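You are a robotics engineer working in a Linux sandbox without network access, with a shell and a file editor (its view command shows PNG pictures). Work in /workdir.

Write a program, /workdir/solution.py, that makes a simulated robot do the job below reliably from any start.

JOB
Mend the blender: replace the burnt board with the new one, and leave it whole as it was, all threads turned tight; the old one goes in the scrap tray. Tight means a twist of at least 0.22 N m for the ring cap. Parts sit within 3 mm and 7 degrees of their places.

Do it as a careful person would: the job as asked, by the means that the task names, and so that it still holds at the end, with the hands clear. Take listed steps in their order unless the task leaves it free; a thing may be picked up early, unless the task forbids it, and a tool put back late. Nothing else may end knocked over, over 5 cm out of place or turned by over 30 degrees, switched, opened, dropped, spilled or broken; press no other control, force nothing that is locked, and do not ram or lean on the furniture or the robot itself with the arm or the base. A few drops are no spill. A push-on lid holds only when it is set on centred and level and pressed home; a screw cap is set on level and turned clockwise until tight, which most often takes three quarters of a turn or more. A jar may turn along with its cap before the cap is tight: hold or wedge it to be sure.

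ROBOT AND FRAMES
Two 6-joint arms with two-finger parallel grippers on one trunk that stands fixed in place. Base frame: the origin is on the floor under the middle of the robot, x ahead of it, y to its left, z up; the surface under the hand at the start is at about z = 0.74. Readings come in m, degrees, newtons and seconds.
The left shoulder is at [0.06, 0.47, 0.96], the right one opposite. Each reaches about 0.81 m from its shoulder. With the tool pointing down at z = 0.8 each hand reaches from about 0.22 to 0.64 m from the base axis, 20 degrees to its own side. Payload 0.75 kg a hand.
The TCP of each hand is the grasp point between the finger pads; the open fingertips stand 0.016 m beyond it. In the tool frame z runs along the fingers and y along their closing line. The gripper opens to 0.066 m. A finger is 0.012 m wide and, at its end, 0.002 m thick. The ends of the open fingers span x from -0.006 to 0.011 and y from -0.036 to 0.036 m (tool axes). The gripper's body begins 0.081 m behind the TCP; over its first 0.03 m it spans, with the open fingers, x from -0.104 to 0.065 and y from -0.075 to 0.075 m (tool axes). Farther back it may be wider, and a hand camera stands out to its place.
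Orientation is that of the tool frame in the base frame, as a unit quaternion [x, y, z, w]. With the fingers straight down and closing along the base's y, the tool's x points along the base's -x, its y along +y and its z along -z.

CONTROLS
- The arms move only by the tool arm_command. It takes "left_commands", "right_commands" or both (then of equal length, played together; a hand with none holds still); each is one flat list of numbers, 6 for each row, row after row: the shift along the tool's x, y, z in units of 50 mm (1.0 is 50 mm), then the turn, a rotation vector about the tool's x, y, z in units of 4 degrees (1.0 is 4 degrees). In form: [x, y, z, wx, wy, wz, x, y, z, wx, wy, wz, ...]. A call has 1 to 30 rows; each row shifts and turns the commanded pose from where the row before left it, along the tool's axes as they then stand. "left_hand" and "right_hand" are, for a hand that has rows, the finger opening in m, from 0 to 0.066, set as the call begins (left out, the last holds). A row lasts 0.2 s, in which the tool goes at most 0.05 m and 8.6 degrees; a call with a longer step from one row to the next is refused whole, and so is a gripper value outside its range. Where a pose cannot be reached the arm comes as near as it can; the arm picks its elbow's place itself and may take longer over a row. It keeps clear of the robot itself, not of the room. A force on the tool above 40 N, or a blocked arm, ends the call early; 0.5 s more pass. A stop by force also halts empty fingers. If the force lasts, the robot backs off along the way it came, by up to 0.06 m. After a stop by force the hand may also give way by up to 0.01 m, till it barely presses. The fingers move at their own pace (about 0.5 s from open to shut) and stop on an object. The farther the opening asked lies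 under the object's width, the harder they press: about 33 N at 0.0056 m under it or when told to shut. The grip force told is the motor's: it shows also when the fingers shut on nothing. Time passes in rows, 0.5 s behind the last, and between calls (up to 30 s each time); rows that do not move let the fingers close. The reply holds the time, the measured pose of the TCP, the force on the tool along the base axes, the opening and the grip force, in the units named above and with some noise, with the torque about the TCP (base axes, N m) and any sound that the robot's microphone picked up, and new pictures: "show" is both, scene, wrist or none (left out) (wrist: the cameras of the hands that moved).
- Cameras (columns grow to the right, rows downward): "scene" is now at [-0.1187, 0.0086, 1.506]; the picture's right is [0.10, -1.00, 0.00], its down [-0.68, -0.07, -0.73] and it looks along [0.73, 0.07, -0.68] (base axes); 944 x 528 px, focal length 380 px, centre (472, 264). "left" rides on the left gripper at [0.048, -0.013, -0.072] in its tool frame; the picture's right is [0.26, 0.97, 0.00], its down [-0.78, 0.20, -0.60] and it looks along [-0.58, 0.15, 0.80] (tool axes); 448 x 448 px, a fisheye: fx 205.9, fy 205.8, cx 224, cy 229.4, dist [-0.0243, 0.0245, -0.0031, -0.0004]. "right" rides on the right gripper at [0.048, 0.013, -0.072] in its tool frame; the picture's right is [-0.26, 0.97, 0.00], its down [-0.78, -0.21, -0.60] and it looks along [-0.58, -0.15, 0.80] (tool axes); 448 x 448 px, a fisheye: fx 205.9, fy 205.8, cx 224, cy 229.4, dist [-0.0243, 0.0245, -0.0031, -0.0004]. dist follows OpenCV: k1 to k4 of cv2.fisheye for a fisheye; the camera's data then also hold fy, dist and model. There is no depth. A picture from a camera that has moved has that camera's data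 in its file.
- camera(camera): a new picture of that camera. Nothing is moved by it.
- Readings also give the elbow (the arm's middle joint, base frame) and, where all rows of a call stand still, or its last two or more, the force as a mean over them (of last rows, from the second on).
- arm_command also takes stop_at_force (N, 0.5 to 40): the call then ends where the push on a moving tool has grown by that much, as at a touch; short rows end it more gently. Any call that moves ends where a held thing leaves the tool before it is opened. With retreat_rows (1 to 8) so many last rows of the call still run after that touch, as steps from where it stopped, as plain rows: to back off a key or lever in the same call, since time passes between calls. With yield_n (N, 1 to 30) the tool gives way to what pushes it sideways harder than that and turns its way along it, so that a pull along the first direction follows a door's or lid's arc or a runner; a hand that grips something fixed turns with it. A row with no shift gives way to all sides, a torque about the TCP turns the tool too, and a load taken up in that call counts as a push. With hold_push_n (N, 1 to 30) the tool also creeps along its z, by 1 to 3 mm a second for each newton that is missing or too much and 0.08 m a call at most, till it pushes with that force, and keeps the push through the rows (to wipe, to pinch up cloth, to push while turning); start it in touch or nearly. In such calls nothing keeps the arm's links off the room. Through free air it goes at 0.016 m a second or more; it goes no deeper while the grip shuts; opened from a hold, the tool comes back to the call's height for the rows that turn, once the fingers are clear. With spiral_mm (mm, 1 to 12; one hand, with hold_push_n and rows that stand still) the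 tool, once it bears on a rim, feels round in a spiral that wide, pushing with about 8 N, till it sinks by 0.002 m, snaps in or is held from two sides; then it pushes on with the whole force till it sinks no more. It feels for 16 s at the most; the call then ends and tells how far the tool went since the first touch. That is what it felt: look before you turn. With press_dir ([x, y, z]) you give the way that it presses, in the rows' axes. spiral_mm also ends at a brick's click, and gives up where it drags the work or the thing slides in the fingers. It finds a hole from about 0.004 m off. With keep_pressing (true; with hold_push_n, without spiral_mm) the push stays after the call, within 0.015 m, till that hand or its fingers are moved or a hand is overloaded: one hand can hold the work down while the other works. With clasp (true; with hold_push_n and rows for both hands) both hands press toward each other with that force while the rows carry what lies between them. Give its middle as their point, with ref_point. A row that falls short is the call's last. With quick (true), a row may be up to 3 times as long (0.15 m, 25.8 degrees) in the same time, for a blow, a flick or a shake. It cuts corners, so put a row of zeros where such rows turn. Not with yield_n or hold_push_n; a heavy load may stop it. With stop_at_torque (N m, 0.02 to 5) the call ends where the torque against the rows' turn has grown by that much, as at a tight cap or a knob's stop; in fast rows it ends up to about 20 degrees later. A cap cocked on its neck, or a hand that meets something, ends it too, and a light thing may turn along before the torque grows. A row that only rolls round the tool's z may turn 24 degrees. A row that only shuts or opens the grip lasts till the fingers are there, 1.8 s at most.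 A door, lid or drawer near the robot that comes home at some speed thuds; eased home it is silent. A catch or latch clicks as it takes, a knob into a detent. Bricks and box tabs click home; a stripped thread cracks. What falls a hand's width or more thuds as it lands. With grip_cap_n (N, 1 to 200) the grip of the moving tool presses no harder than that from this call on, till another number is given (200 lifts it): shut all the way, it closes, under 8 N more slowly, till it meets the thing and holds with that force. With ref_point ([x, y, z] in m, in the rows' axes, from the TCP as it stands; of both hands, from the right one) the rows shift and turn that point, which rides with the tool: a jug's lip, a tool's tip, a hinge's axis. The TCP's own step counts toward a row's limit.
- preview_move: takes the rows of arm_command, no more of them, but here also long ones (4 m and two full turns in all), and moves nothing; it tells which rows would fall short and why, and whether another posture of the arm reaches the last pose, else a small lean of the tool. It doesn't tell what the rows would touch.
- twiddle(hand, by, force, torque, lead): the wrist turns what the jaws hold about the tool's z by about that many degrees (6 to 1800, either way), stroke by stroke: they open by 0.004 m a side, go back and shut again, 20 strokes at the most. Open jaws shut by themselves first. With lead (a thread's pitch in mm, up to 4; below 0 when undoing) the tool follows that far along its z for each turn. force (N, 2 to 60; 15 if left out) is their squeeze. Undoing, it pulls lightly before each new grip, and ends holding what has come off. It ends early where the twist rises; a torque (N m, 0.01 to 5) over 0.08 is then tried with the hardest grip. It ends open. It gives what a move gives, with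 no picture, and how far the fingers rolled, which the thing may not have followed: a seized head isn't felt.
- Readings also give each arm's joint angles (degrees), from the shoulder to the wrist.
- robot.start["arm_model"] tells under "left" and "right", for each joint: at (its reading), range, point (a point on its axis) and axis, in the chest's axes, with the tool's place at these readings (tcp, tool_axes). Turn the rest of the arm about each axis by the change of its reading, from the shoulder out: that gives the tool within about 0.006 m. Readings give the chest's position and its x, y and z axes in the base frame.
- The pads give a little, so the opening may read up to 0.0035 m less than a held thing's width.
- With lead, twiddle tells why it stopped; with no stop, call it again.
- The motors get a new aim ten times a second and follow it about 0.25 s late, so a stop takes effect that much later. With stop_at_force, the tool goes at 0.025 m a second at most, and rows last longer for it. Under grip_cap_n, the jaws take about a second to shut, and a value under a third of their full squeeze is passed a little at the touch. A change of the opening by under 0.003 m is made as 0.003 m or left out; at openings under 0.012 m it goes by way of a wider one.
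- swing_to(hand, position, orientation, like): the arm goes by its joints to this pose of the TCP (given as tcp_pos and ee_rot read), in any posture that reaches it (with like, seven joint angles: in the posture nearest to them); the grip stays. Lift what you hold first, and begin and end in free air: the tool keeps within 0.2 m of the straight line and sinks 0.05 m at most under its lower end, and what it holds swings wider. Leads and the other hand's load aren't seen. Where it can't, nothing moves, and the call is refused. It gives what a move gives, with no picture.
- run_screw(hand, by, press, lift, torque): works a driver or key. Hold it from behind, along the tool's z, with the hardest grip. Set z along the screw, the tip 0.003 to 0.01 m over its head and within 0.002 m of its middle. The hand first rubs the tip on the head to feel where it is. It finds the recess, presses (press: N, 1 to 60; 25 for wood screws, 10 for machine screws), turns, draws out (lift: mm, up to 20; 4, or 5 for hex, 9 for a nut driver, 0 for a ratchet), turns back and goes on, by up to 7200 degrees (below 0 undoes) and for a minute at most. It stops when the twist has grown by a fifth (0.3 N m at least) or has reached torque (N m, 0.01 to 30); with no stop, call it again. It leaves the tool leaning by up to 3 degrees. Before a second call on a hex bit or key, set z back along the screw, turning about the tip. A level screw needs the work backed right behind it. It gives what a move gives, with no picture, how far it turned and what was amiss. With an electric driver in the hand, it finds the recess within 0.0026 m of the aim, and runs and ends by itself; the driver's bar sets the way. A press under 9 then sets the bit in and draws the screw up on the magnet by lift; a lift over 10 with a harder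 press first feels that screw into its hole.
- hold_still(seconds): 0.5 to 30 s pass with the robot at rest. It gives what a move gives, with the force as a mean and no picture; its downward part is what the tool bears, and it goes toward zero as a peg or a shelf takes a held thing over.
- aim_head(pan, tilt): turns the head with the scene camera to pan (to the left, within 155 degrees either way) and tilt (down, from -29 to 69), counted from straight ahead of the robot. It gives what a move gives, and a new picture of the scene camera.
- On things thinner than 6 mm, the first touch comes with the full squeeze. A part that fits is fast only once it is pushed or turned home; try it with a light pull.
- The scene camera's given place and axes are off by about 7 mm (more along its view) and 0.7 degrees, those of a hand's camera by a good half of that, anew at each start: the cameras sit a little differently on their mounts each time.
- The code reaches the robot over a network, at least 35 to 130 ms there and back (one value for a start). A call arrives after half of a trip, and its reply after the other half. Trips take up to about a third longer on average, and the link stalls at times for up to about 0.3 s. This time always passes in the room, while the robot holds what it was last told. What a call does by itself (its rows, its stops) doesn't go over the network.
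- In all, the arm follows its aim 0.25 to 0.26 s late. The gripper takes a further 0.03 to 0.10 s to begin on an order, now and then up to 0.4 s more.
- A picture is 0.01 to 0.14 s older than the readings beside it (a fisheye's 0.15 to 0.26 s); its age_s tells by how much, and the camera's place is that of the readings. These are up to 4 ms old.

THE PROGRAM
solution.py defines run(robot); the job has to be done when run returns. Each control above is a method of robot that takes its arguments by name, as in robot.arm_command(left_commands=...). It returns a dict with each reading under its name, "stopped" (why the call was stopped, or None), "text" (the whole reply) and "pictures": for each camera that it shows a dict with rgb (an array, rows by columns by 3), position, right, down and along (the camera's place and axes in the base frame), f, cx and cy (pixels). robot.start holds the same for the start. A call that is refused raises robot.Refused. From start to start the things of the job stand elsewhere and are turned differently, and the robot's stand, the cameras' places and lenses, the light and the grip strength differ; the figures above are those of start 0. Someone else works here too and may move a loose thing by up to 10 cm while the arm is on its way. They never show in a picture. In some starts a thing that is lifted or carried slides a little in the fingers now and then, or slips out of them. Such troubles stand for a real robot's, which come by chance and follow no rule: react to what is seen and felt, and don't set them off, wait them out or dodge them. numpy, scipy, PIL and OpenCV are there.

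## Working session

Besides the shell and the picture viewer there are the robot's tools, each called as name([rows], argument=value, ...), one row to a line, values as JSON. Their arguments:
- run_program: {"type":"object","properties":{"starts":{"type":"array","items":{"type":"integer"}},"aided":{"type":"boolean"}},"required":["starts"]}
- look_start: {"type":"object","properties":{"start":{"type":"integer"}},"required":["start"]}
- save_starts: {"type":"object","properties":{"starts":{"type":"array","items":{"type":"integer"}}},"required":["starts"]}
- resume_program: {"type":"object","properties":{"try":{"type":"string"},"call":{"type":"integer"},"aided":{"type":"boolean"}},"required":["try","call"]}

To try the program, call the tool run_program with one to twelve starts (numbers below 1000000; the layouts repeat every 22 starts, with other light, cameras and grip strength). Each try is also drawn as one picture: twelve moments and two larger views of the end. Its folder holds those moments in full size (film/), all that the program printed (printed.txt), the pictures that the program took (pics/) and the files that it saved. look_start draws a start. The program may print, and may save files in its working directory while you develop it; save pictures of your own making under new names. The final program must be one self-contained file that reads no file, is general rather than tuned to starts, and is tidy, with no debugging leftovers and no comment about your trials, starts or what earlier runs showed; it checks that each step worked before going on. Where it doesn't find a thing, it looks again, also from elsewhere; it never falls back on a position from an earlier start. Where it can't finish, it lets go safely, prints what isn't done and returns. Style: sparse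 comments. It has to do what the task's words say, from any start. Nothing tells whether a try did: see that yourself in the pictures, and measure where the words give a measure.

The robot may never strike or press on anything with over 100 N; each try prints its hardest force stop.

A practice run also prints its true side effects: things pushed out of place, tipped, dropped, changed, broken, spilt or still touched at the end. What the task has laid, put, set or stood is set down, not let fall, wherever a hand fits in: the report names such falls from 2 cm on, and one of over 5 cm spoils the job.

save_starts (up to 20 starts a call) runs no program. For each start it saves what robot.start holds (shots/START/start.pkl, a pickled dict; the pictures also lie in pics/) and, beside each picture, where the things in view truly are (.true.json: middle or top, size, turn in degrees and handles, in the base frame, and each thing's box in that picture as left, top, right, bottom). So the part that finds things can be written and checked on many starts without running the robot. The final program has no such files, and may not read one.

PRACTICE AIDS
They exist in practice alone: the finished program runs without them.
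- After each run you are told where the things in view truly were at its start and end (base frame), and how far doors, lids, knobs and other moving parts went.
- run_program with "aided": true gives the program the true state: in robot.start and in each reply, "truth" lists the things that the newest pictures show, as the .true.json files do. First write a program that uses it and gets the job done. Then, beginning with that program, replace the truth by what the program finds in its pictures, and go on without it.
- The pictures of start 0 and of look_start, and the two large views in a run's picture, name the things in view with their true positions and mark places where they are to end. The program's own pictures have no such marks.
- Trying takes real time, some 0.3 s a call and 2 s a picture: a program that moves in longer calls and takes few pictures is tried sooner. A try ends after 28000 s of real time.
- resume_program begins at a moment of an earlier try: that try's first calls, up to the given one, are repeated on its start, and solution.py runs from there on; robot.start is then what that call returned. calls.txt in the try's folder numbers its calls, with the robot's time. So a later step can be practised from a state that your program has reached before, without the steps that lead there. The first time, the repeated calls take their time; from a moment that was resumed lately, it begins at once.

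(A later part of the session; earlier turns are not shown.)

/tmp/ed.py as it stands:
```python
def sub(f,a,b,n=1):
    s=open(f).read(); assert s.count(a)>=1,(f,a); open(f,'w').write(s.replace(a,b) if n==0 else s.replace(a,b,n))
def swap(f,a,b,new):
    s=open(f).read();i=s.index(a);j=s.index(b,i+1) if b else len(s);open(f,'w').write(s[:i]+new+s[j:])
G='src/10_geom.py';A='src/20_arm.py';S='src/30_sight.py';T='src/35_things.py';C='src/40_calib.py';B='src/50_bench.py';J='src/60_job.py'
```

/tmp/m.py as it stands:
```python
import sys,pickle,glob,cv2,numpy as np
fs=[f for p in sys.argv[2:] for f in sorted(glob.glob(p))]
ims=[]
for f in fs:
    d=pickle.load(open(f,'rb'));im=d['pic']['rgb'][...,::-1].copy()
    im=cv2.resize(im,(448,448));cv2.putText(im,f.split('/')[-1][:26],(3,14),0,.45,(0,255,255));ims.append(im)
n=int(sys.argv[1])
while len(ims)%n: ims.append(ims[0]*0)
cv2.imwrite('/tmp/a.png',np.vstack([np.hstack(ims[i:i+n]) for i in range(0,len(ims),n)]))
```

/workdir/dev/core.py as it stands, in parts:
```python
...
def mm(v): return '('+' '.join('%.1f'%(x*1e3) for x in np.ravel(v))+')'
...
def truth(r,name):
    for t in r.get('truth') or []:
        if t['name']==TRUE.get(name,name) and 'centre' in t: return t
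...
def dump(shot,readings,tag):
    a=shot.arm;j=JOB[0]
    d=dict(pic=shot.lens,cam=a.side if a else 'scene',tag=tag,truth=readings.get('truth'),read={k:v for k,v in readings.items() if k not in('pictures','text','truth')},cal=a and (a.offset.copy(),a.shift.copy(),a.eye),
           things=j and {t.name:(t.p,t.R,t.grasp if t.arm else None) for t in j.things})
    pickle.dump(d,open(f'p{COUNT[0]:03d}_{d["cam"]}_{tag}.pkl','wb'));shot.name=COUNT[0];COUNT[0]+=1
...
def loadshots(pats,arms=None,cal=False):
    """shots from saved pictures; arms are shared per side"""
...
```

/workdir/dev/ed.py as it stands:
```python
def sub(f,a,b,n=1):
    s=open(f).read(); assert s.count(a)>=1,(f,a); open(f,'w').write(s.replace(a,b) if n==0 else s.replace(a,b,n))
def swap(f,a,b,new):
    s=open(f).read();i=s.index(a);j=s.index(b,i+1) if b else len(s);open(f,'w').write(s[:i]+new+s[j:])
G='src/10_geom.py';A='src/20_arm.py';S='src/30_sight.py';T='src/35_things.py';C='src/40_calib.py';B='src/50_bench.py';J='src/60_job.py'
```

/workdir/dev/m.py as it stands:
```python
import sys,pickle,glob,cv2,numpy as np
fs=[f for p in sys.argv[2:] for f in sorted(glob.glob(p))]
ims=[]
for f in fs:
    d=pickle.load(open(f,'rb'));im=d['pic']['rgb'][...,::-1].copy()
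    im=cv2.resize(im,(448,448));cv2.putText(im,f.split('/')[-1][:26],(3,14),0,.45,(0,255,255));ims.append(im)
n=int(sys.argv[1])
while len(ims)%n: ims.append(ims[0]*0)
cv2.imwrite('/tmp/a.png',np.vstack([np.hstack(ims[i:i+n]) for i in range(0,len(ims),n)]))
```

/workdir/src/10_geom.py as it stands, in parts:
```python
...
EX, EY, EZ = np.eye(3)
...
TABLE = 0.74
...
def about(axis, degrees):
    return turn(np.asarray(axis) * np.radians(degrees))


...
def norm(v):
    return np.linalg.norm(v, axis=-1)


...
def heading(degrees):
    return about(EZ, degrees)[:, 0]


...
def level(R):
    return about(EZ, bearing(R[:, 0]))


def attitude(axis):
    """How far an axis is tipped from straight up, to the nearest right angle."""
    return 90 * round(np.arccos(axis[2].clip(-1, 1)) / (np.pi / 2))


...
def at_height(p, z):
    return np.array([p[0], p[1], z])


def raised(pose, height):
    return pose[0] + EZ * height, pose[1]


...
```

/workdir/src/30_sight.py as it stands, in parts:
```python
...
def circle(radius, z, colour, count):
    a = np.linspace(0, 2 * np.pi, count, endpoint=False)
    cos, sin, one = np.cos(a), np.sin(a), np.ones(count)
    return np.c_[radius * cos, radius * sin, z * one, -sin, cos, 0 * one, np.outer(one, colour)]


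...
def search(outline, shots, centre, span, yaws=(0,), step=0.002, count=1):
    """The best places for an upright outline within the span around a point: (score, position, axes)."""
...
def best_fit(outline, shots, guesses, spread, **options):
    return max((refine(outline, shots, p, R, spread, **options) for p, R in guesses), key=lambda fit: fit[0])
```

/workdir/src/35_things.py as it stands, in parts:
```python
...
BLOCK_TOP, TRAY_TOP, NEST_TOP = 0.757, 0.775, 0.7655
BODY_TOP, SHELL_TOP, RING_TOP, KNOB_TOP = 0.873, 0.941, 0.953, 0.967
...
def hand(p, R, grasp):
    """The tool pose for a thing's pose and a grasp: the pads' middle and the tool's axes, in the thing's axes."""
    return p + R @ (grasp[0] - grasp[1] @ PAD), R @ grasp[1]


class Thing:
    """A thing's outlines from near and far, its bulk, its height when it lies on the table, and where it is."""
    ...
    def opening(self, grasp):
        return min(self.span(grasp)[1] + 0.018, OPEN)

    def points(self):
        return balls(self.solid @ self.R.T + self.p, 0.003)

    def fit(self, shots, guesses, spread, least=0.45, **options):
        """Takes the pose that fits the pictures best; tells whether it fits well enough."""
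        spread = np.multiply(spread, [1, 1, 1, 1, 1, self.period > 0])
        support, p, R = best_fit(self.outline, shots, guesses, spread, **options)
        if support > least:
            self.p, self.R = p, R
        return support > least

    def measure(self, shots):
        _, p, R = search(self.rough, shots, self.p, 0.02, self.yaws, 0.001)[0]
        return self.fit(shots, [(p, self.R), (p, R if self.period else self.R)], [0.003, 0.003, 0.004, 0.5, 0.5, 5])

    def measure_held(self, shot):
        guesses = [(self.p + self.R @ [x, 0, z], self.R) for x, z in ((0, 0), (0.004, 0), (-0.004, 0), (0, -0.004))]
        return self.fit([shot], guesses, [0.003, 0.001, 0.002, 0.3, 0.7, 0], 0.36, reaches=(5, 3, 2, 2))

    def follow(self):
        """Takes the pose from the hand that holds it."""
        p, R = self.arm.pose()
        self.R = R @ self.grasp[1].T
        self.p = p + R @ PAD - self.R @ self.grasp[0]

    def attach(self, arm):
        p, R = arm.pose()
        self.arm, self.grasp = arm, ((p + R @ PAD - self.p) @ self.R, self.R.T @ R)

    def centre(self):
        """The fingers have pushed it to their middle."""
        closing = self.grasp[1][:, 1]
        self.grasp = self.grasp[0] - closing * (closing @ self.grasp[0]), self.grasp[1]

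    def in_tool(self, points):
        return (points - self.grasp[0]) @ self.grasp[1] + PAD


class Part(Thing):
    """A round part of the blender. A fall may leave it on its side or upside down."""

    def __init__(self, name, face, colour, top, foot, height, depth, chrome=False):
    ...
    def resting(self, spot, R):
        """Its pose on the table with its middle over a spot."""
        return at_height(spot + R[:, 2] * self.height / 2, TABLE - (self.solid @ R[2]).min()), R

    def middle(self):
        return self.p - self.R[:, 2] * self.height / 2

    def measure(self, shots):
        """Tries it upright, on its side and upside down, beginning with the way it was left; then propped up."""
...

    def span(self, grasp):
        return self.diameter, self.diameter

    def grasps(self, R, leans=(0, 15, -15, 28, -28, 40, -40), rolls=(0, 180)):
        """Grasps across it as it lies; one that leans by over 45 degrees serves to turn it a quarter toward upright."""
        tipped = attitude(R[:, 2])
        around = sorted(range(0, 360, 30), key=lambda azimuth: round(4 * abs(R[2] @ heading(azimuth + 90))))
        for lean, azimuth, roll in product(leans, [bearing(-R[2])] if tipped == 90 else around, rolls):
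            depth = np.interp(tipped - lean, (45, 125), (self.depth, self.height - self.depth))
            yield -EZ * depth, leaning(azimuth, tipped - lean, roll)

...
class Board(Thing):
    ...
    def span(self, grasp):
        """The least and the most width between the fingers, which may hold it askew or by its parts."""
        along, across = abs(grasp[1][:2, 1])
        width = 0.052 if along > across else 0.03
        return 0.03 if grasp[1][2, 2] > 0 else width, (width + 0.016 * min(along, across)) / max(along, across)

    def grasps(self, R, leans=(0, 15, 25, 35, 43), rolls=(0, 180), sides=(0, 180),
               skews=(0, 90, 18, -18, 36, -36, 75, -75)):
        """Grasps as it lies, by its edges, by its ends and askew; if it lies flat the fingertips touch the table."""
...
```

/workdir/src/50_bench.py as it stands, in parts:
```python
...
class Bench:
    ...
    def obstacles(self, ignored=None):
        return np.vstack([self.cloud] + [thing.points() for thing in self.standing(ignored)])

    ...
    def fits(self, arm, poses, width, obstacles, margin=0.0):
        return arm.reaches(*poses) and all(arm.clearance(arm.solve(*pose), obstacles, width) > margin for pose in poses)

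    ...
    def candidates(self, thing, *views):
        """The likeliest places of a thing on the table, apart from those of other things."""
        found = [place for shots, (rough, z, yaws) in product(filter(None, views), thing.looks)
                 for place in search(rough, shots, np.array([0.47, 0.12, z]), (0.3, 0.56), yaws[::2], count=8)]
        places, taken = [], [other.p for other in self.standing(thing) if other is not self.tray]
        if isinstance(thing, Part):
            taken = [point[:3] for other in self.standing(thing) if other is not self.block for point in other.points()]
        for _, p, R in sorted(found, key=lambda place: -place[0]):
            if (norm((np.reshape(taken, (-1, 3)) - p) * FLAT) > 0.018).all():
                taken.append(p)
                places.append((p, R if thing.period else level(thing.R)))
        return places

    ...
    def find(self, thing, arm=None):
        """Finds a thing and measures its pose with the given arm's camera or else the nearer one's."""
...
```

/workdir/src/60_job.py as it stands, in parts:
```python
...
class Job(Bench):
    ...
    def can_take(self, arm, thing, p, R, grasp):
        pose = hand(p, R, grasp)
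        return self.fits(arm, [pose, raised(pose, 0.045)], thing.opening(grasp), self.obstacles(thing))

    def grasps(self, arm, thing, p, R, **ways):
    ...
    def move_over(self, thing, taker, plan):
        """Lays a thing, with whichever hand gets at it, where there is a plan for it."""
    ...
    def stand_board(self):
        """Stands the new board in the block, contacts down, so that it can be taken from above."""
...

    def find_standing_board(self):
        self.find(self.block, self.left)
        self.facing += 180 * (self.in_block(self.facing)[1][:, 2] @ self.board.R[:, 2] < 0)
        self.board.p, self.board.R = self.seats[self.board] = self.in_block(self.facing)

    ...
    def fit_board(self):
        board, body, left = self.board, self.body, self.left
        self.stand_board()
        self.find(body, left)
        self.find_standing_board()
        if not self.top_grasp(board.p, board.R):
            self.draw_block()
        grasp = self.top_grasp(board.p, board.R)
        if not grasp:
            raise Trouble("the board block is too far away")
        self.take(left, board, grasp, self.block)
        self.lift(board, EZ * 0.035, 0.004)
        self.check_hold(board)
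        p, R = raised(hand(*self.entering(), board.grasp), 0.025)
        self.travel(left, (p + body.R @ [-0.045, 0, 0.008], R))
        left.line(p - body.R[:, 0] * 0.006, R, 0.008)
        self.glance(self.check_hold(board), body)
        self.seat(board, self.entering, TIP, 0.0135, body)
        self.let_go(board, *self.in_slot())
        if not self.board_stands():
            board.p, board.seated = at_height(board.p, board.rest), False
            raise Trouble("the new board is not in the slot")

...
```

View /tmp/a.png

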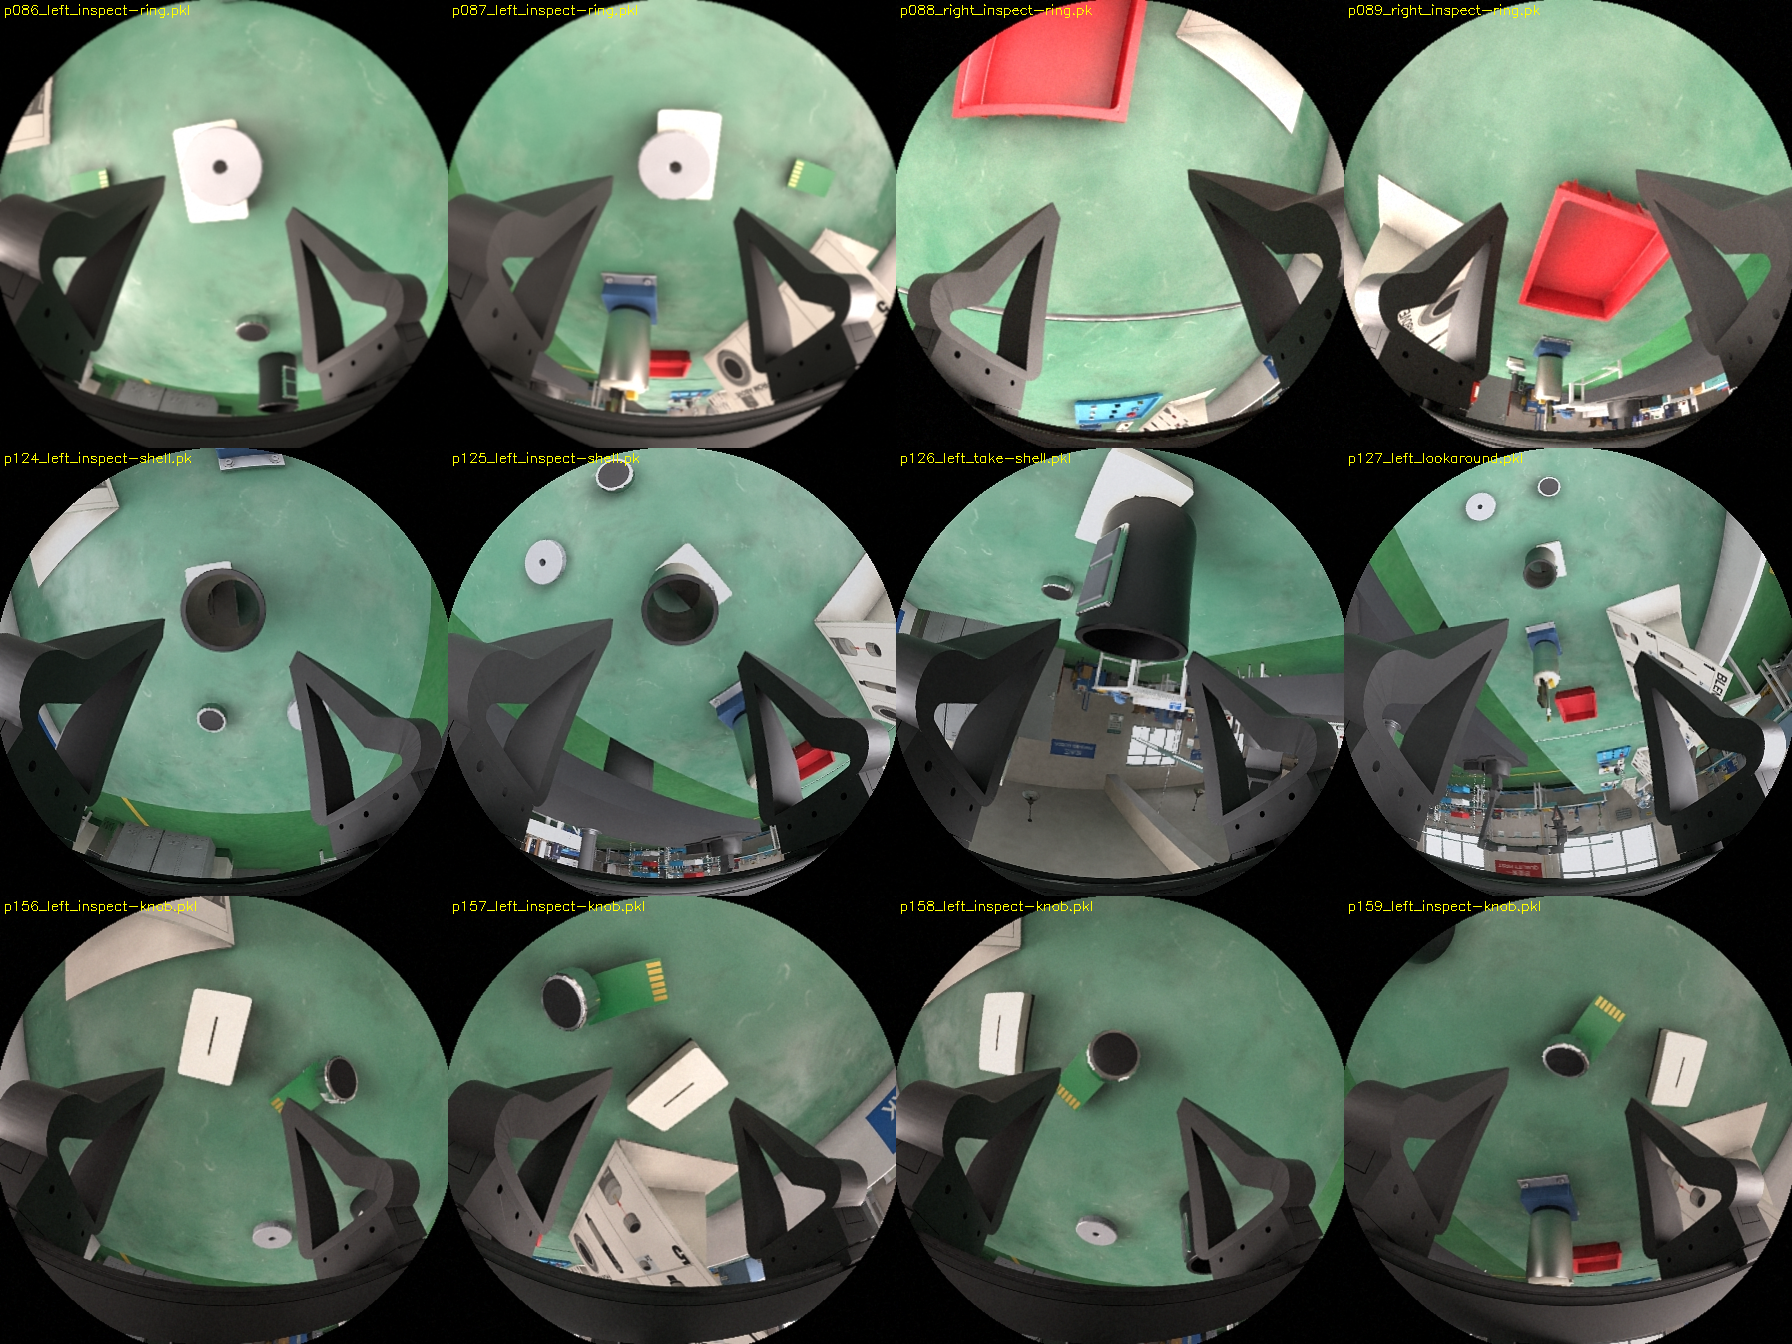

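```bash
cd /workdir && nproc && cat > dev/pbench.py <<'E'
import sys; sys.path.insert(0,'/workdir/dev')
from core import *
import multiprocessing as mp
NAMES={'ring':'ring cap','knob':'knob','shell':'shell'}
def pairs(runs):
    out=[]
    for d in sorted(sum([glob.glob('/workdir/runs/%s_*'%r) for r in runs],[])):
        fs=sorted(glob.glob(d+'/p*_inspect-*.pkl'),key=lambda f:int(os.path.basename(f)[1:].split('_')[0]))
        i=0
        while i<len(fs)-1:
            a,b=fs[i:i+2];na,nb=[int(os.path.basename(f)[1:].split('_')[0]) for f in(a,b)]
            if nb==na+1 and a.split('_',2)[-1].split('_',1)[-1]==b.split('_',2)[-1].split('_',1)[-1]:
                k=a.split('-')[-1][:-4]
                if k in NAMES: out.append((a,b,k))
                i+=2
            else: i+=1
    return out
def load(a,b,k):
    shots=loadshots([a,b],cal=True)
    job=Job(type('R',(),dict(start=pickle.load(open('/workdir/shots/0/start.pkl','rb')))))
    part=getattr(job,k);part.p,part.R=shots[0].things[part.name][:2]
    t=truth({'truth':(shots[0].truth or [])+(shots[1].truth or [])},part.name)
    return job,part,shots,t
def work(x):
    job,part,shots,t=load(*x)
    if part.p is None or part.p[2]>BODY_TOP: return None
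    prior=part.middle();last=attitude(part.R[:,2]);t0=time.process_time();fits=[]
    g=Thing.fit.__globals__;orig=g['best_fit']
    def bf(*a,**k):
        r=orig(*a,**k);fits.append((round(r[0],2),attitude(r[2][:,2])));return r
    g['best_fit']=bf
    ok=part.measure(shots);g['best_fit']=orig
    off=np.array(shots[0].things['blender'][0])-np.r_[np.round((np.array(shots[0].things['blender'][0][:2])-[.47,.12])/.05)*.05+[.47,.12],NEST_TOP]
    return dict(f=x[0],k=x[2],ok=ok,prior=prior,last=last,mid=part.middle()-off,tilt=np.degrees(np.arccos(part.R[2,2].clip(-1,1))),t=t,fits=fits,cpu=time.process_time()-t0)
if __name__=='__main__':
    with mp.Pool(int(os.environ.get('N',4))) as P: res=[r for r in P.map(work,pairs(sys.argv[1:]),4) if r]
    pickle.dump(res,open('/tmp/pb.pkl','wb'))
    n=dict(good=0,absent=0)
    for r in res:
        t=r['t'];near=t is not None and norm((r['prior']-t['centre'])[:2])<0.025
        if r['ok']:
            e=t and r['mid']-t['centre'];dt=t and abs(r['tilt']-t['tilt'])
            if t and r['k']=='ring': dt=min(dt,abs(180-r['tilt']-t['tilt']))
            kind='good' if t and norm(e[:2])<.008 and abs(e[2])<.0055 and dt<9 else 'WRONG'
        else: kind='MISSED' if near else 'absent';e=dt=None
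        n[kind]=n.get(kind,0)+1
        if kind.isupper(): print(kind,r['f'].split('runs/')[1][:18],r['k'],'true tilt',t and t['tilt'],'z',t and t['centre'][2],'seen %.0f'%r['tilt'],e is not None and mm(e),r['fits'])
    print(n,'cpu max %.1f'%max(r['cpu'] for r in res))
E
export OMP_NUM_THREADS=1 OPENBLAS_NUM_THREADS=1; time python dev/pbench.py 091 2>&1 | sed 's/np.float64//g' | tail -40
```

```text
2
WRONG 091_start1/p124_le shell true tilt 0 z 0.794 seen 180 (0.0 1.4 -16.5) [((0.24), 0), ((0.16), 90), ((0.67), 180)]
WRONG 091_start1/p150_le shell true tilt 0 z 0.794 seen 180 (-0.1 1.1 -16.5) [((0.22), 0), ((0.28), 90), ((0.72), 180)]
WRONG 091_start1/p227_le knob true tilt 15 z 0.751 seen 0 (-0.4 0.7 -2.1) [((0.77), 0)]
MISSED 091_start1/p250_le shell true tilt 92 z 0.767 seen 90 False [((0.44), 90), ((0.13), 0), ((0.13), 180), ((0.48), 90), ((0.2), 0), ((0.21), 180)]
WRONG 091_start11/p040_l ring true tilt 0 z 0.746 seen 0 (-10.0 -1.1 -3.4) [((0.96), 0)]
WRONG 091_start11/p054_l knob true tilt 0 z 0.746 seen 0 (-8.7 0.5 -2.3) [((0.93), 0)]
WRONG 091_start11/p066_l knob true tilt 90 z 0.759 seen 90 (-7.9 -3.1 -0.2) [((0.8), 90)]
WRONG 091_start11/p082_l shell true tilt 92 z 0.767 seen 90 (4.9 -6.4 -0.3) [((0.09), 0), ((0.51), 90)]
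WRONG 091_start11/p089_l shell true tilt 0 z 0.777 seen 0 (-8.4 -2.0 -3.6) [((0.99), 0)]
WRONG 091_start11/p095_l ring true tilt 0 z 0.746 seen 0 (-9.9 -1.4 -3.0) [((0.99), 0)]
WRONG 091_start11/p109_l knob true tilt 0 z 0.746 seen 0 (-8.8 1.3 -2.0) [((0.94), 0)]
WRONG 091_start11/p125_l shell true tilt 0 z 0.777 seen 0 (-12.1 1.1 -2.2) [((0.97), 0)]
WRONG 091_start11/p141_l ring true tilt 0 z 0.746 seen 0 (-8.5 -0.2 -3.0) [((0.98), 0)]
WRONG 091_start11/p153_l shell true tilt 0 z 0.777 seen 0 (-10.0 1.9 -2.6) [((0.97), 0)]
WRONG 091_start4/p126_le ring true tilt None z None seen 0 False [((0.97), 0)]
WRONG 091_start4/p130_le ring true tilt None z None seen 0 False [((0.96), 0)]
WRONG 091_start4/p158_le knob true tilt 31 z 0.755 seen 180 (-0.6 -0.1 -8.5) [((0.56), 0), ((0.23), 90), ((0.75), 180)]
WRONG 091_start4/p161_le knob true tilt 31 z 0.755 seen 180 (-0.6 -0.2 -8.5) [((0.72), 180)]
WRONG 091_start4/p164_le knob true tilt 31 z 0.755 seen 180 (-0.7 -0.2 -8.5) [((0.7), 180)]
WRONG 091_start5/p044_le ring true tilt 33 z 0.759 seen 22 (0.9 0.2 -2.6) [((0.34), 0), ((0.11), 90), ((0.38), 180), ((0.63), 0)]
MISSED 091_start5/p086_le ring true tilt 0 z 0.763 seen 0 False [((0.49), 0), ((0.2), 90), ((0.22), 180), ((0.54), 0), ((0.33), 90), ((0.48), 180)]
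MISSED 091_start5/p116_le ring true tilt 0 z 0.763 seen 0 False [((0.53), 0), ((0.2), 90), ((0.2), 180), ((0.55), 0), ((0.44), 90), ((0.5), 180)]
WRONG 091_start5/p122_le ring true tilt 0 z 0.763 seen 115 (165.4 -118.1 2.3) [((0.09), 0), ((0.26), 90), ((0.1), 180), ((0.21), 0), ((0.47), 90), ((0.61), 90)]
MISSED 091_start5/p162_le ring true tilt 0 z 0.763 seen 0 False [((0.53), 0), ((0.23), 90), ((0.42), 180), ((0.54), 0), ((0.44), 90), ((0.5), 180)]
MISSED 091_start5/p198_le ring true tilt 0 z 0.763 seen 0 False [((0.51), 0), ((0.2), 90), ((0.19), 180), ((0.53), 0), ((0.41), 90), ((0.47), 180)]
{'good': 156, 'absent': 60, 'WRONG': 20, 'MISSED': 5} cpu max 2.1
real	1m18.313s
user	2m19.358s
sys	0m0.857s
```

```bash
cd /workdir && cat > dev/pb2.py <<'E'
from pbench import *
def work2(x):
    job,part,shots,t=load(*x);self=part
    if part.p is None or part.p[2]>BODY_TOP: return None
    last=attitude(part.R[:,2]);out={}
    ways_=list(zip((0,90,180),self.outlines,self.looks))
    if x[2]=='ring':
        alt=np.vstack([circle(0.0257, 0, PALE*1.5, 48), circle(0.0046, 0, -LIGHT, 8)]);ways_.append((1,alt,(alt,self.rest,[0])))
    for propped,(tipped,outline,(rough,z,yaws)) in product((False,True),sorted(ways_,key=lambda w:w[0]!=last)):
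        name=(propped,tipped);tipped=tipped//90*90
        _, spot, R = search(rough, shots, at_height(self.middle(), z + 0.01 * propped), 0.02, yaws, 0.001)[0]
        ways, tilts = [level(self.R) @ about(EY, tipped)], (0.5, 0.5)
        if tipped == 90:
            ways, tilts = [R @ about(EZ, yaw) @ about(EY, 90) for yaw in (0, 180)], (5, 1.5)
            ways = [way for way in ways if way[:, 2] @ self.R[:, 2] > -0.5]
        if propped: s,p,R=best_fit(outline,shots,self.propped(spot,ways),[0.003, 0.003, 0.004, 8, 8, 0])
        else: s,p,R=best_fit(outline,shots,[self.resting(spot, way) for way in ways], [0.003, 0.003, 0.004, *tilts, 0])
        out[name]=(s,p,R,(self.solid@R[2]).min()+p[2]-TABLE,p-R[:,2]*self.height/2)
        if len(out)==1 and s>.88 and last==0: break
    return dict(f=x[0],k=x[2],t=t,prior=self.middle(),last=last,out=out)
if __name__=='__main__':
    with mp.Pool(2) as P: res=[r for r in P.map(work2,pairs(sys.argv[2:]),4) if r]
    pickle.dump(res,open(sys.argv[1],'wb'))
E
export OMP_NUM_THREADS=1 OPENBLAS_NUM_THREADS=1; cd dev; time python pb2.py /tmp/pb_a.pkl 091 083 084 085 071 073 2>&1 | tail
```

```text
real	2m52.509s
user	5m37.236s
sys	0m1.007s
```

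```bash
cd /workdir && cat > dev/pb3.py <<'E'
import pickle,numpy as np,sys,collections
res=pickle.load(open('/tmp/pb_a.pkl','rb'));norm=np.linalg.norm
G=collections.defaultdict(list)
for r in res:
    t=r['t']
    if len(r['out'])==1: continue
    if t is None or norm((r['prior']-t['centre'])[:2])>.05: cls='absent'
    elif norm((r['prior']-t['centre'])[:2])>.033: continue
    else:
        a=90*round(t['tilt']/90);h={'ring':.746,'knob':.7465,'shell':.7775}[r['k']]
        if r['k']=='ring' and a==180: a=0
        cls=('lean%d'%a if abs(t['tilt']-90*round(t['tilt']/90))>8 else 'top%d'%a if a!=90 and t['centre'][2]>h+.01 else 'flat%d'%a)
    G[r['k'],cls].append(r)
for (k,cls),rs in sorted(G.items()):
    print(k,cls,len(rs))
    for name in sorted(rs[0]['out']):
        s=np.sort([r['out'][name][0] for r in rs])
        print('    ',int(name[0]),'%3d'%name[1],(s[-7:] if cls=='absent' else s if len(s)<9 else np.r_[s[:4],s[-4:]]).round(2))
E
python dev/pb3.py
```

```text
knob absent 25
     0   0 [0.2  0.2  0.2  0.21 0.21 0.21 0.24]
     0  90 [0.3  0.32 0.32 0.36 0.36 0.36 0.39]
     0 180 [0.2  0.2  0.22 0.22 0.22 0.23 0.25]
     1   0 [0.29 0.29 0.3  0.33 0.33 0.34 0.38]
     1  90 [0.34 0.36 0.41 0.41 0.41 0.45 0.57]
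     1 180 [0.25 0.27 0.27 0.28 0.28 0.31 0.33]
knob flat180 14
     0   0 [0.16 0.19 0.23 0.3  0.44 0.46 0.47 0.48]
     0  90 [0.16 0.18 0.18 0.18 0.32 0.36 0.36 0.36]
     0 180 [0.8  0.83 0.84 0.84 0.95 0.98 1.   1.  ]
     1   0 [0.22 0.24 0.25 0.3  0.47 0.47 0.48 0.5 ]
     1  90 [0.23 0.23 0.26 0.29 0.39 0.39 0.39 0.43]
     1 180 [0.78 0.83 0.84 0.84 1.   1.   1.   1.  ]
knob flat90 7
     0   0 [0.14 0.17 0.18 0.22 0.25 0.26 0.27]
     0  90 [0.57 0.61 0.74 0.76 0.8  0.86 0.89]
     0 180 [0.16 0.19 0.2  0.22 0.23 0.27 0.28]
     1   0 [0.24 0.27 0.27 0.28 0.29 0.3  0.32]
     1  90 [0.75 0.77 0.8  0.8  0.86 0.91 0.95]
     1 180 [0.25 0.3  0.31 0.33 0.34 0.34 0.45]
knob lean0 7
     0   0 [0.21 0.24 0.34 0.51 0.53 0.56 0.77]
     0  90 [0.17 0.23 0.23 0.27 0.32 0.34 0.39]
     0 180 [0.2  0.22 0.31 0.62 0.7  0.72 0.75]
     1   0 [0.75 0.82 0.84 0.85 0.88 0.88 0.98]
     1  90 [0.2  0.34 0.36 0.36 0.36 0.43 0.43]
     1 180 [0.64 0.72 0.73 0.83 0.92 0.95 0.98]
ring absent 22
     0   0 [0.12 0.12 0.16 0.18 0.23 0.92 0.97]
     0   1 [0.12 0.13 0.16 0.17 0.21 0.88 0.91]
     0  90 [0.28 0.37 0.37 0.42 0.42 0.44 0.46]
     0 180 [0.14 0.15 0.15 0.17 0.22 0.97 0.98]
     1   0 [0.32 0.33 0.34 0.35 0.37 0.97 0.99]
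     1   1 [0.21 0.21 0.24 0.26 0.37 0.91 0.91]
     1  90 [0.47 0.5  0.51 0.52 0.52 0.55 0.76]
     1 180 [0.38 0.39 0.56 0.58 0.61 0.97 1.  ]
ring flat0 2
     0   0 [0.12 0.85]
     0   1 [0.12 0.79]
     0  90 [0.18 0.38]
     0 180 [0.17 1.  ]
     1   0 [0.14 0.88]
     1   1 [0.24 0.8 ]
     1  90 [0.38 0.79]
     1 180 [0.28 1.  ]
ring flat90 2
     0   0 [0.13 0.16]
     0   1 [0.11 0.14]
     0  90 [0.85 0.91]
     0 180 [0.14 0.16]
     1   0 [0.23 0.29]
     1   1 [0.37 0.38]
     1  90 [0.84 0.92]
     1 180 [0.2  0.22]
ring lean0 5
     0   0 [0.18 0.23 0.23 0.34 0.53]
     0   1 [0.15 0.27 0.27 0.35 0.46]
     0  90 [0.11 0.12 0.14 0.2  0.2 ]
     0 180 [0.22 0.36 0.38 0.41 0.5 ]
     1   0 [0.63 0.74 0.9  0.91 0.98]
     1   1 [0.63 0.65 0.7  0.78 0.78]
     1  90 [0.29 0.31 0.36 0.59 0.65]
     1 180 [0.66 0.77 0.92 0.92 1.  ]
ring top0 18
     0   0 [0.18 0.18 0.38 0.49 0.77 0.77 0.81 0.83]
     0   1 [0.18 0.19 0.44 0.46 0.74 0.75 0.78 0.79]
     0  90 [0.11 0.12 0.15 0.18 0.22 0.23 0.23 0.26]
     0 180 [0.17 0.19 0.19 0.2  0.75 0.78 0.8  0.8 ]
     1   0 [0.53 0.54 0.54 0.54 0.79 0.79 0.83 0.83]
     1   1 [0.46 0.48 0.48 0.51 0.74 0.75 0.79 0.84]
     1  90 [0.22 0.25 0.26 0.26 0.44 0.44 0.44 0.45]
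     1 180 [0.27 0.28 0.47 0.48 0.8  0.8  0.81 0.81]
shell absent 30
     0   0 [0.16 0.17 0.18 0.2  0.22 0.24 0.48]
     0  90 [0.56 0.57 0.58 0.69 0.71 0.9  0.93]
     0 180 [0.17 0.18 0.2  0.22 0.23 0.25 0.95]
     1   0 [0.22 0.22 0.22 0.25 0.26 0.28 0.58]
     1  90 [0.43 0.51 0.56 0.73 0.76 0.89 0.91]
     1 180 [0.27 0.28 0.3  0.31 0.33 0.33 0.95]
shell flat90 37
     0   0 [0.08 0.09 0.1  0.1  0.2  0.2  0.21 0.23]
     0  90 [0.4  0.4  0.42 0.42 0.74 0.74 0.78 0.78]
     0 180 [0.08 0.1  0.1  0.1  0.22 0.25 0.26 0.26]
     1   0 [0.09 0.12 0.12 0.13 0.26 0.28 0.29 0.29]
     1  90 [0.39 0.43 0.48 0.52 0.79 0.79 0.8  0.8 ]
     1 180 [0.15 0.16 0.17 0.17 0.27 0.27 0.27 0.27]
shell top0 4
     0   0 [0.22 0.22 0.24 0.79]
     0  90 [0.16 0.2  0.27 0.28]
     0 180 [0.47 0.48 0.67 0.72]
     1   0 [0.78 0.83 0.85 0.86]
     1  90 [0.22 0.23 0.25 0.31]
     1 180 [0.56 0.61 0.62 0.69]
```

```bash
cd /workdir && python - <<'E'
import sys; sys.path.insert(0,'dev')
from ed import *
swap(T,'    def measure(self, shots):\n        """Tries it upright','    def span(self, grasp):\n        return self.diameter','''    def measure(self, shots):
        """Tries it upright, on its side and upside down, beginning with the way it was left, and then propped up."""
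        self.outline = self.outlines[0]
        if self.p[2] > BODY_TOP:
            return super().measure(shots)
        attitudes, last = zip((0, 90, 180), self.outlines, self.looks, (0.6, 0.5, 0.78)), attitude(self.R[:, 2])
        for tipped, self.outline, (rough, z, yaws), least in sorted(attitudes, key=lambda way: way[0] != last):
            _, spot, R = search(rough, shots, at_height(self.middle(), z), 0.02, yaws, 0.001)[0]
            ways, tilts = [level(self.R) @ about(EY, tipped)], (0.5, 0.5)
            if tipped == 90:
                ways, tilts = [R @ about(EZ, yaw) @ about(EY, 90) for yaw in (0, 180)], (5, 1.5)
                ways = [way for way in ways if way[:, 2] @ self.R[:, 2] > -0.5]
            if self.fit(shots, [self.resting(spot, way) for way in ways], [0.003, 0.003, 0.004, *tilts, 0], least):
                if tipped and not self.perched(self.p, self.R):
                    self.p = self.resting(self.middle(), self.R)[0]
                return True
        return self.measure_propped(shots)

    def measure_propped(self, shots):
        """Tries it, either way up, on top of something as high as the board block and leaning on it."""
        slopes = [about(heading(azimuth), tilt) for azimuth, tilt in product(range(0, 360, 45), (18, 36))]
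        for k, least in ((0, 0.5), (2, 0.7)):
            self.outline, R = self.outlines[k], level(self.R) @ about(EY, 90 * k)
            spot = search(self.looks[k][0], shots, at_height(self.middle(), self.rest + 0.01), 0.02, step=0.001)[0][1]
            guesses = [raised(self.resting(spot, R), BLOCK_TOP - TABLE)] + [self.resting(spot, T @ R) for T in slopes]
            if self.fit(shots, guesses, [0.003, 0.003, 0.004, 8, 8, 0], least):
                return True
        return False

''')
sub(T,'''    def fit(self, shots, guesses''','''    def perched(self, p, R):
        """Whether in this pose it lies on top of something."""
        return p[2] + (self.solid @ R[2]).min() > TABLE + 0.01

    def fit(self, shots, guesses''')
sub(J,'''        pose = hand(p, R, grasp)
        return self.fits(arm, [pose, raised(pose, 0.045)], thing.opening(grasp), self.obstacles(thing))
''','''        pose, margin = hand(p, R, grasp), -0.005 * thing.perched(p, R)
        return self.fits(arm, [pose, raised(pose, 0.045)], thing.opening(grasp), self.obstacles(thing), margin)
''')
sub(B,'''other is not self.block for point in other.points()]
''','''other is not self.block for point in other.points()]
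        elif thing is self.block:
            taken = list(self.nest.points()[:, :3])
''')
sub(J,'''    def find_standing_board(self):''','''    def clear_block(self):
        """Moves away the parts that have fallen against the block, as far as the left hand gets at them."""
        for part in (self.knob, self.ring, self.shell):
            if norm((part.middle() - self.block.p)[:2]) < 0.08:
                self.find(part)
                if next(self.grasps(self.left, part, part.p, part.R), None):
                    self.move_over(part, self.left, lambda p, R: True)

    def find_standing_board(self):''')
sub(J,'''        self.stand_board()
        self.find(body, left)''','''        self.clear_block()
        self.stand_board()
        self.find(body, left)''')
E
sed -i 's/;return r$/;return r/' dev/pbench.py; export OMP_NUM_THREADS=1 OPENBLAS_NUM_THREADS=1; N=2 python dev/pbench.py 091 083 084 085 071 073 2>&1 | sed 's/np.float64//g' | grep -v "true tilt 0 z 0.7[47][67] seen 0 \|None z None seen 0 False \[((0.9" | tail -40
```

```text
WRONG 071_start6/p000_le shell true tilt None z None seen 92 False [((0.12), 0), ((0.9), 90)]
WRONG 071_start6/p002_le shell true tilt None z None seen 89 False [((0.56), 90)]
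WRONG 071_start6/p004_le shell true tilt None z None seen 92 False [((0.12), 0), ((0.71), 90)]
WRONG 071_start6/p008_le shell true tilt None z None seen 91 False [((0.69), 90)]
WRONG 071_start6/p030_le ring true tilt None z None seen 180 False [((0.97), 180)]
WRONG 073_start6/p000_le shell true tilt None z None seen 92 False [((0.15), 0), ((0.93), 90)]
WRONG 073_start6/p004_le shell true tilt None z None seen 89 False [((0.58), 90)]
WRONG 073_start6/p010_le shell true tilt None z None seen 180 False [((0.48), 0), ((0.24), 90), ((0.95), 180)]
WRONG 073_start6/p014_le shell true tilt None z None seen 90 False [((0.57), 90)]
WRONG 084_start243/p052_ ring true tilt 180 z 0.746 seen 87 (39.3 14.7 20.0) [((0.33), 0), ((0.52), 90)]
WRONG 084_start243/p108_ ring true tilt None z None seen 180 False [((0.98), 180)]
MISSED 084_start259/p104_ shell true tilt 92 z 0.767 seen 91 False [((0.4), 90), ((0.11), 0), ((0.14), 180), ((0.26), 90), ((0.16), 180)]
MISSED 084_start259/p108_ shell true tilt 92 z 0.767 seen 91 False [((0.42), 90), ((0.12), 0), ((0.12), 180), ((0.2), 0), ((0.18), 180)]
MISSED 084_start259/p112_ shell true tilt 92 z 0.767 seen 91 False [((0.42), 90), ((0.14), 0), ((0.16), 180), ((0.16), 0), ((0.17), 180)]
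MISSED 084_start259/p116_ shell true tilt 92 z 0.767 seen 91 False [((0.4), 90), ((0.13), 0), ((0.14), 180), ((0.16), 0), ((0.17), 180)]
MISSED 084_start259/p120_ shell true tilt 92 z 0.767 seen 91 False [((0.42), 90), ((0.14), 0), ((0.08), 180), ((0.16), 0), ((0.15), 180)]
WRONG 091_start1/p227_le knob true tilt 15 z 0.751 seen 0 (-0.4 0.7 -2.1) [((0.77), 0)]
MISSED 091_start1/p250_le shell true tilt 92 z 0.767 seen 90 False [((0.44), 90), ((0.13), 0), ((0.13), 180), ((0.2), 0), ((0.21), 180)]
WRONG 091_start11/p066_l knob true tilt 90 z 0.759 seen 90 (-7.9 -3.1 -0.2) [((0.8), 90)]
WRONG 091_start11/p082_l shell true tilt 92 z 0.767 seen 90 (4.9 -6.4 -0.3) [((0.09), 0), ((0.51), 90)]
WRONG 091_start5/p044_le ring true tilt 33 z 0.759 seen 22 (0.9 0.2 -2.6) [((0.34), 0), ((0.11), 90), ((0.38), 180), ((0.63), 0)]
{'good': 270, 'absent': 75, 'WRONG': 31, 'MISSED': 6} cpu max 1.0
```

```bash
cd /workdir && python dev/m.py 4 'runs/084_start259/p10[45]_*' 'runs/091_start1/p25[01]_*' 'runs/091_start11/p08[23]_*' 'runs/084_start243/p05[23]_*'
```

```text
(no output)
```

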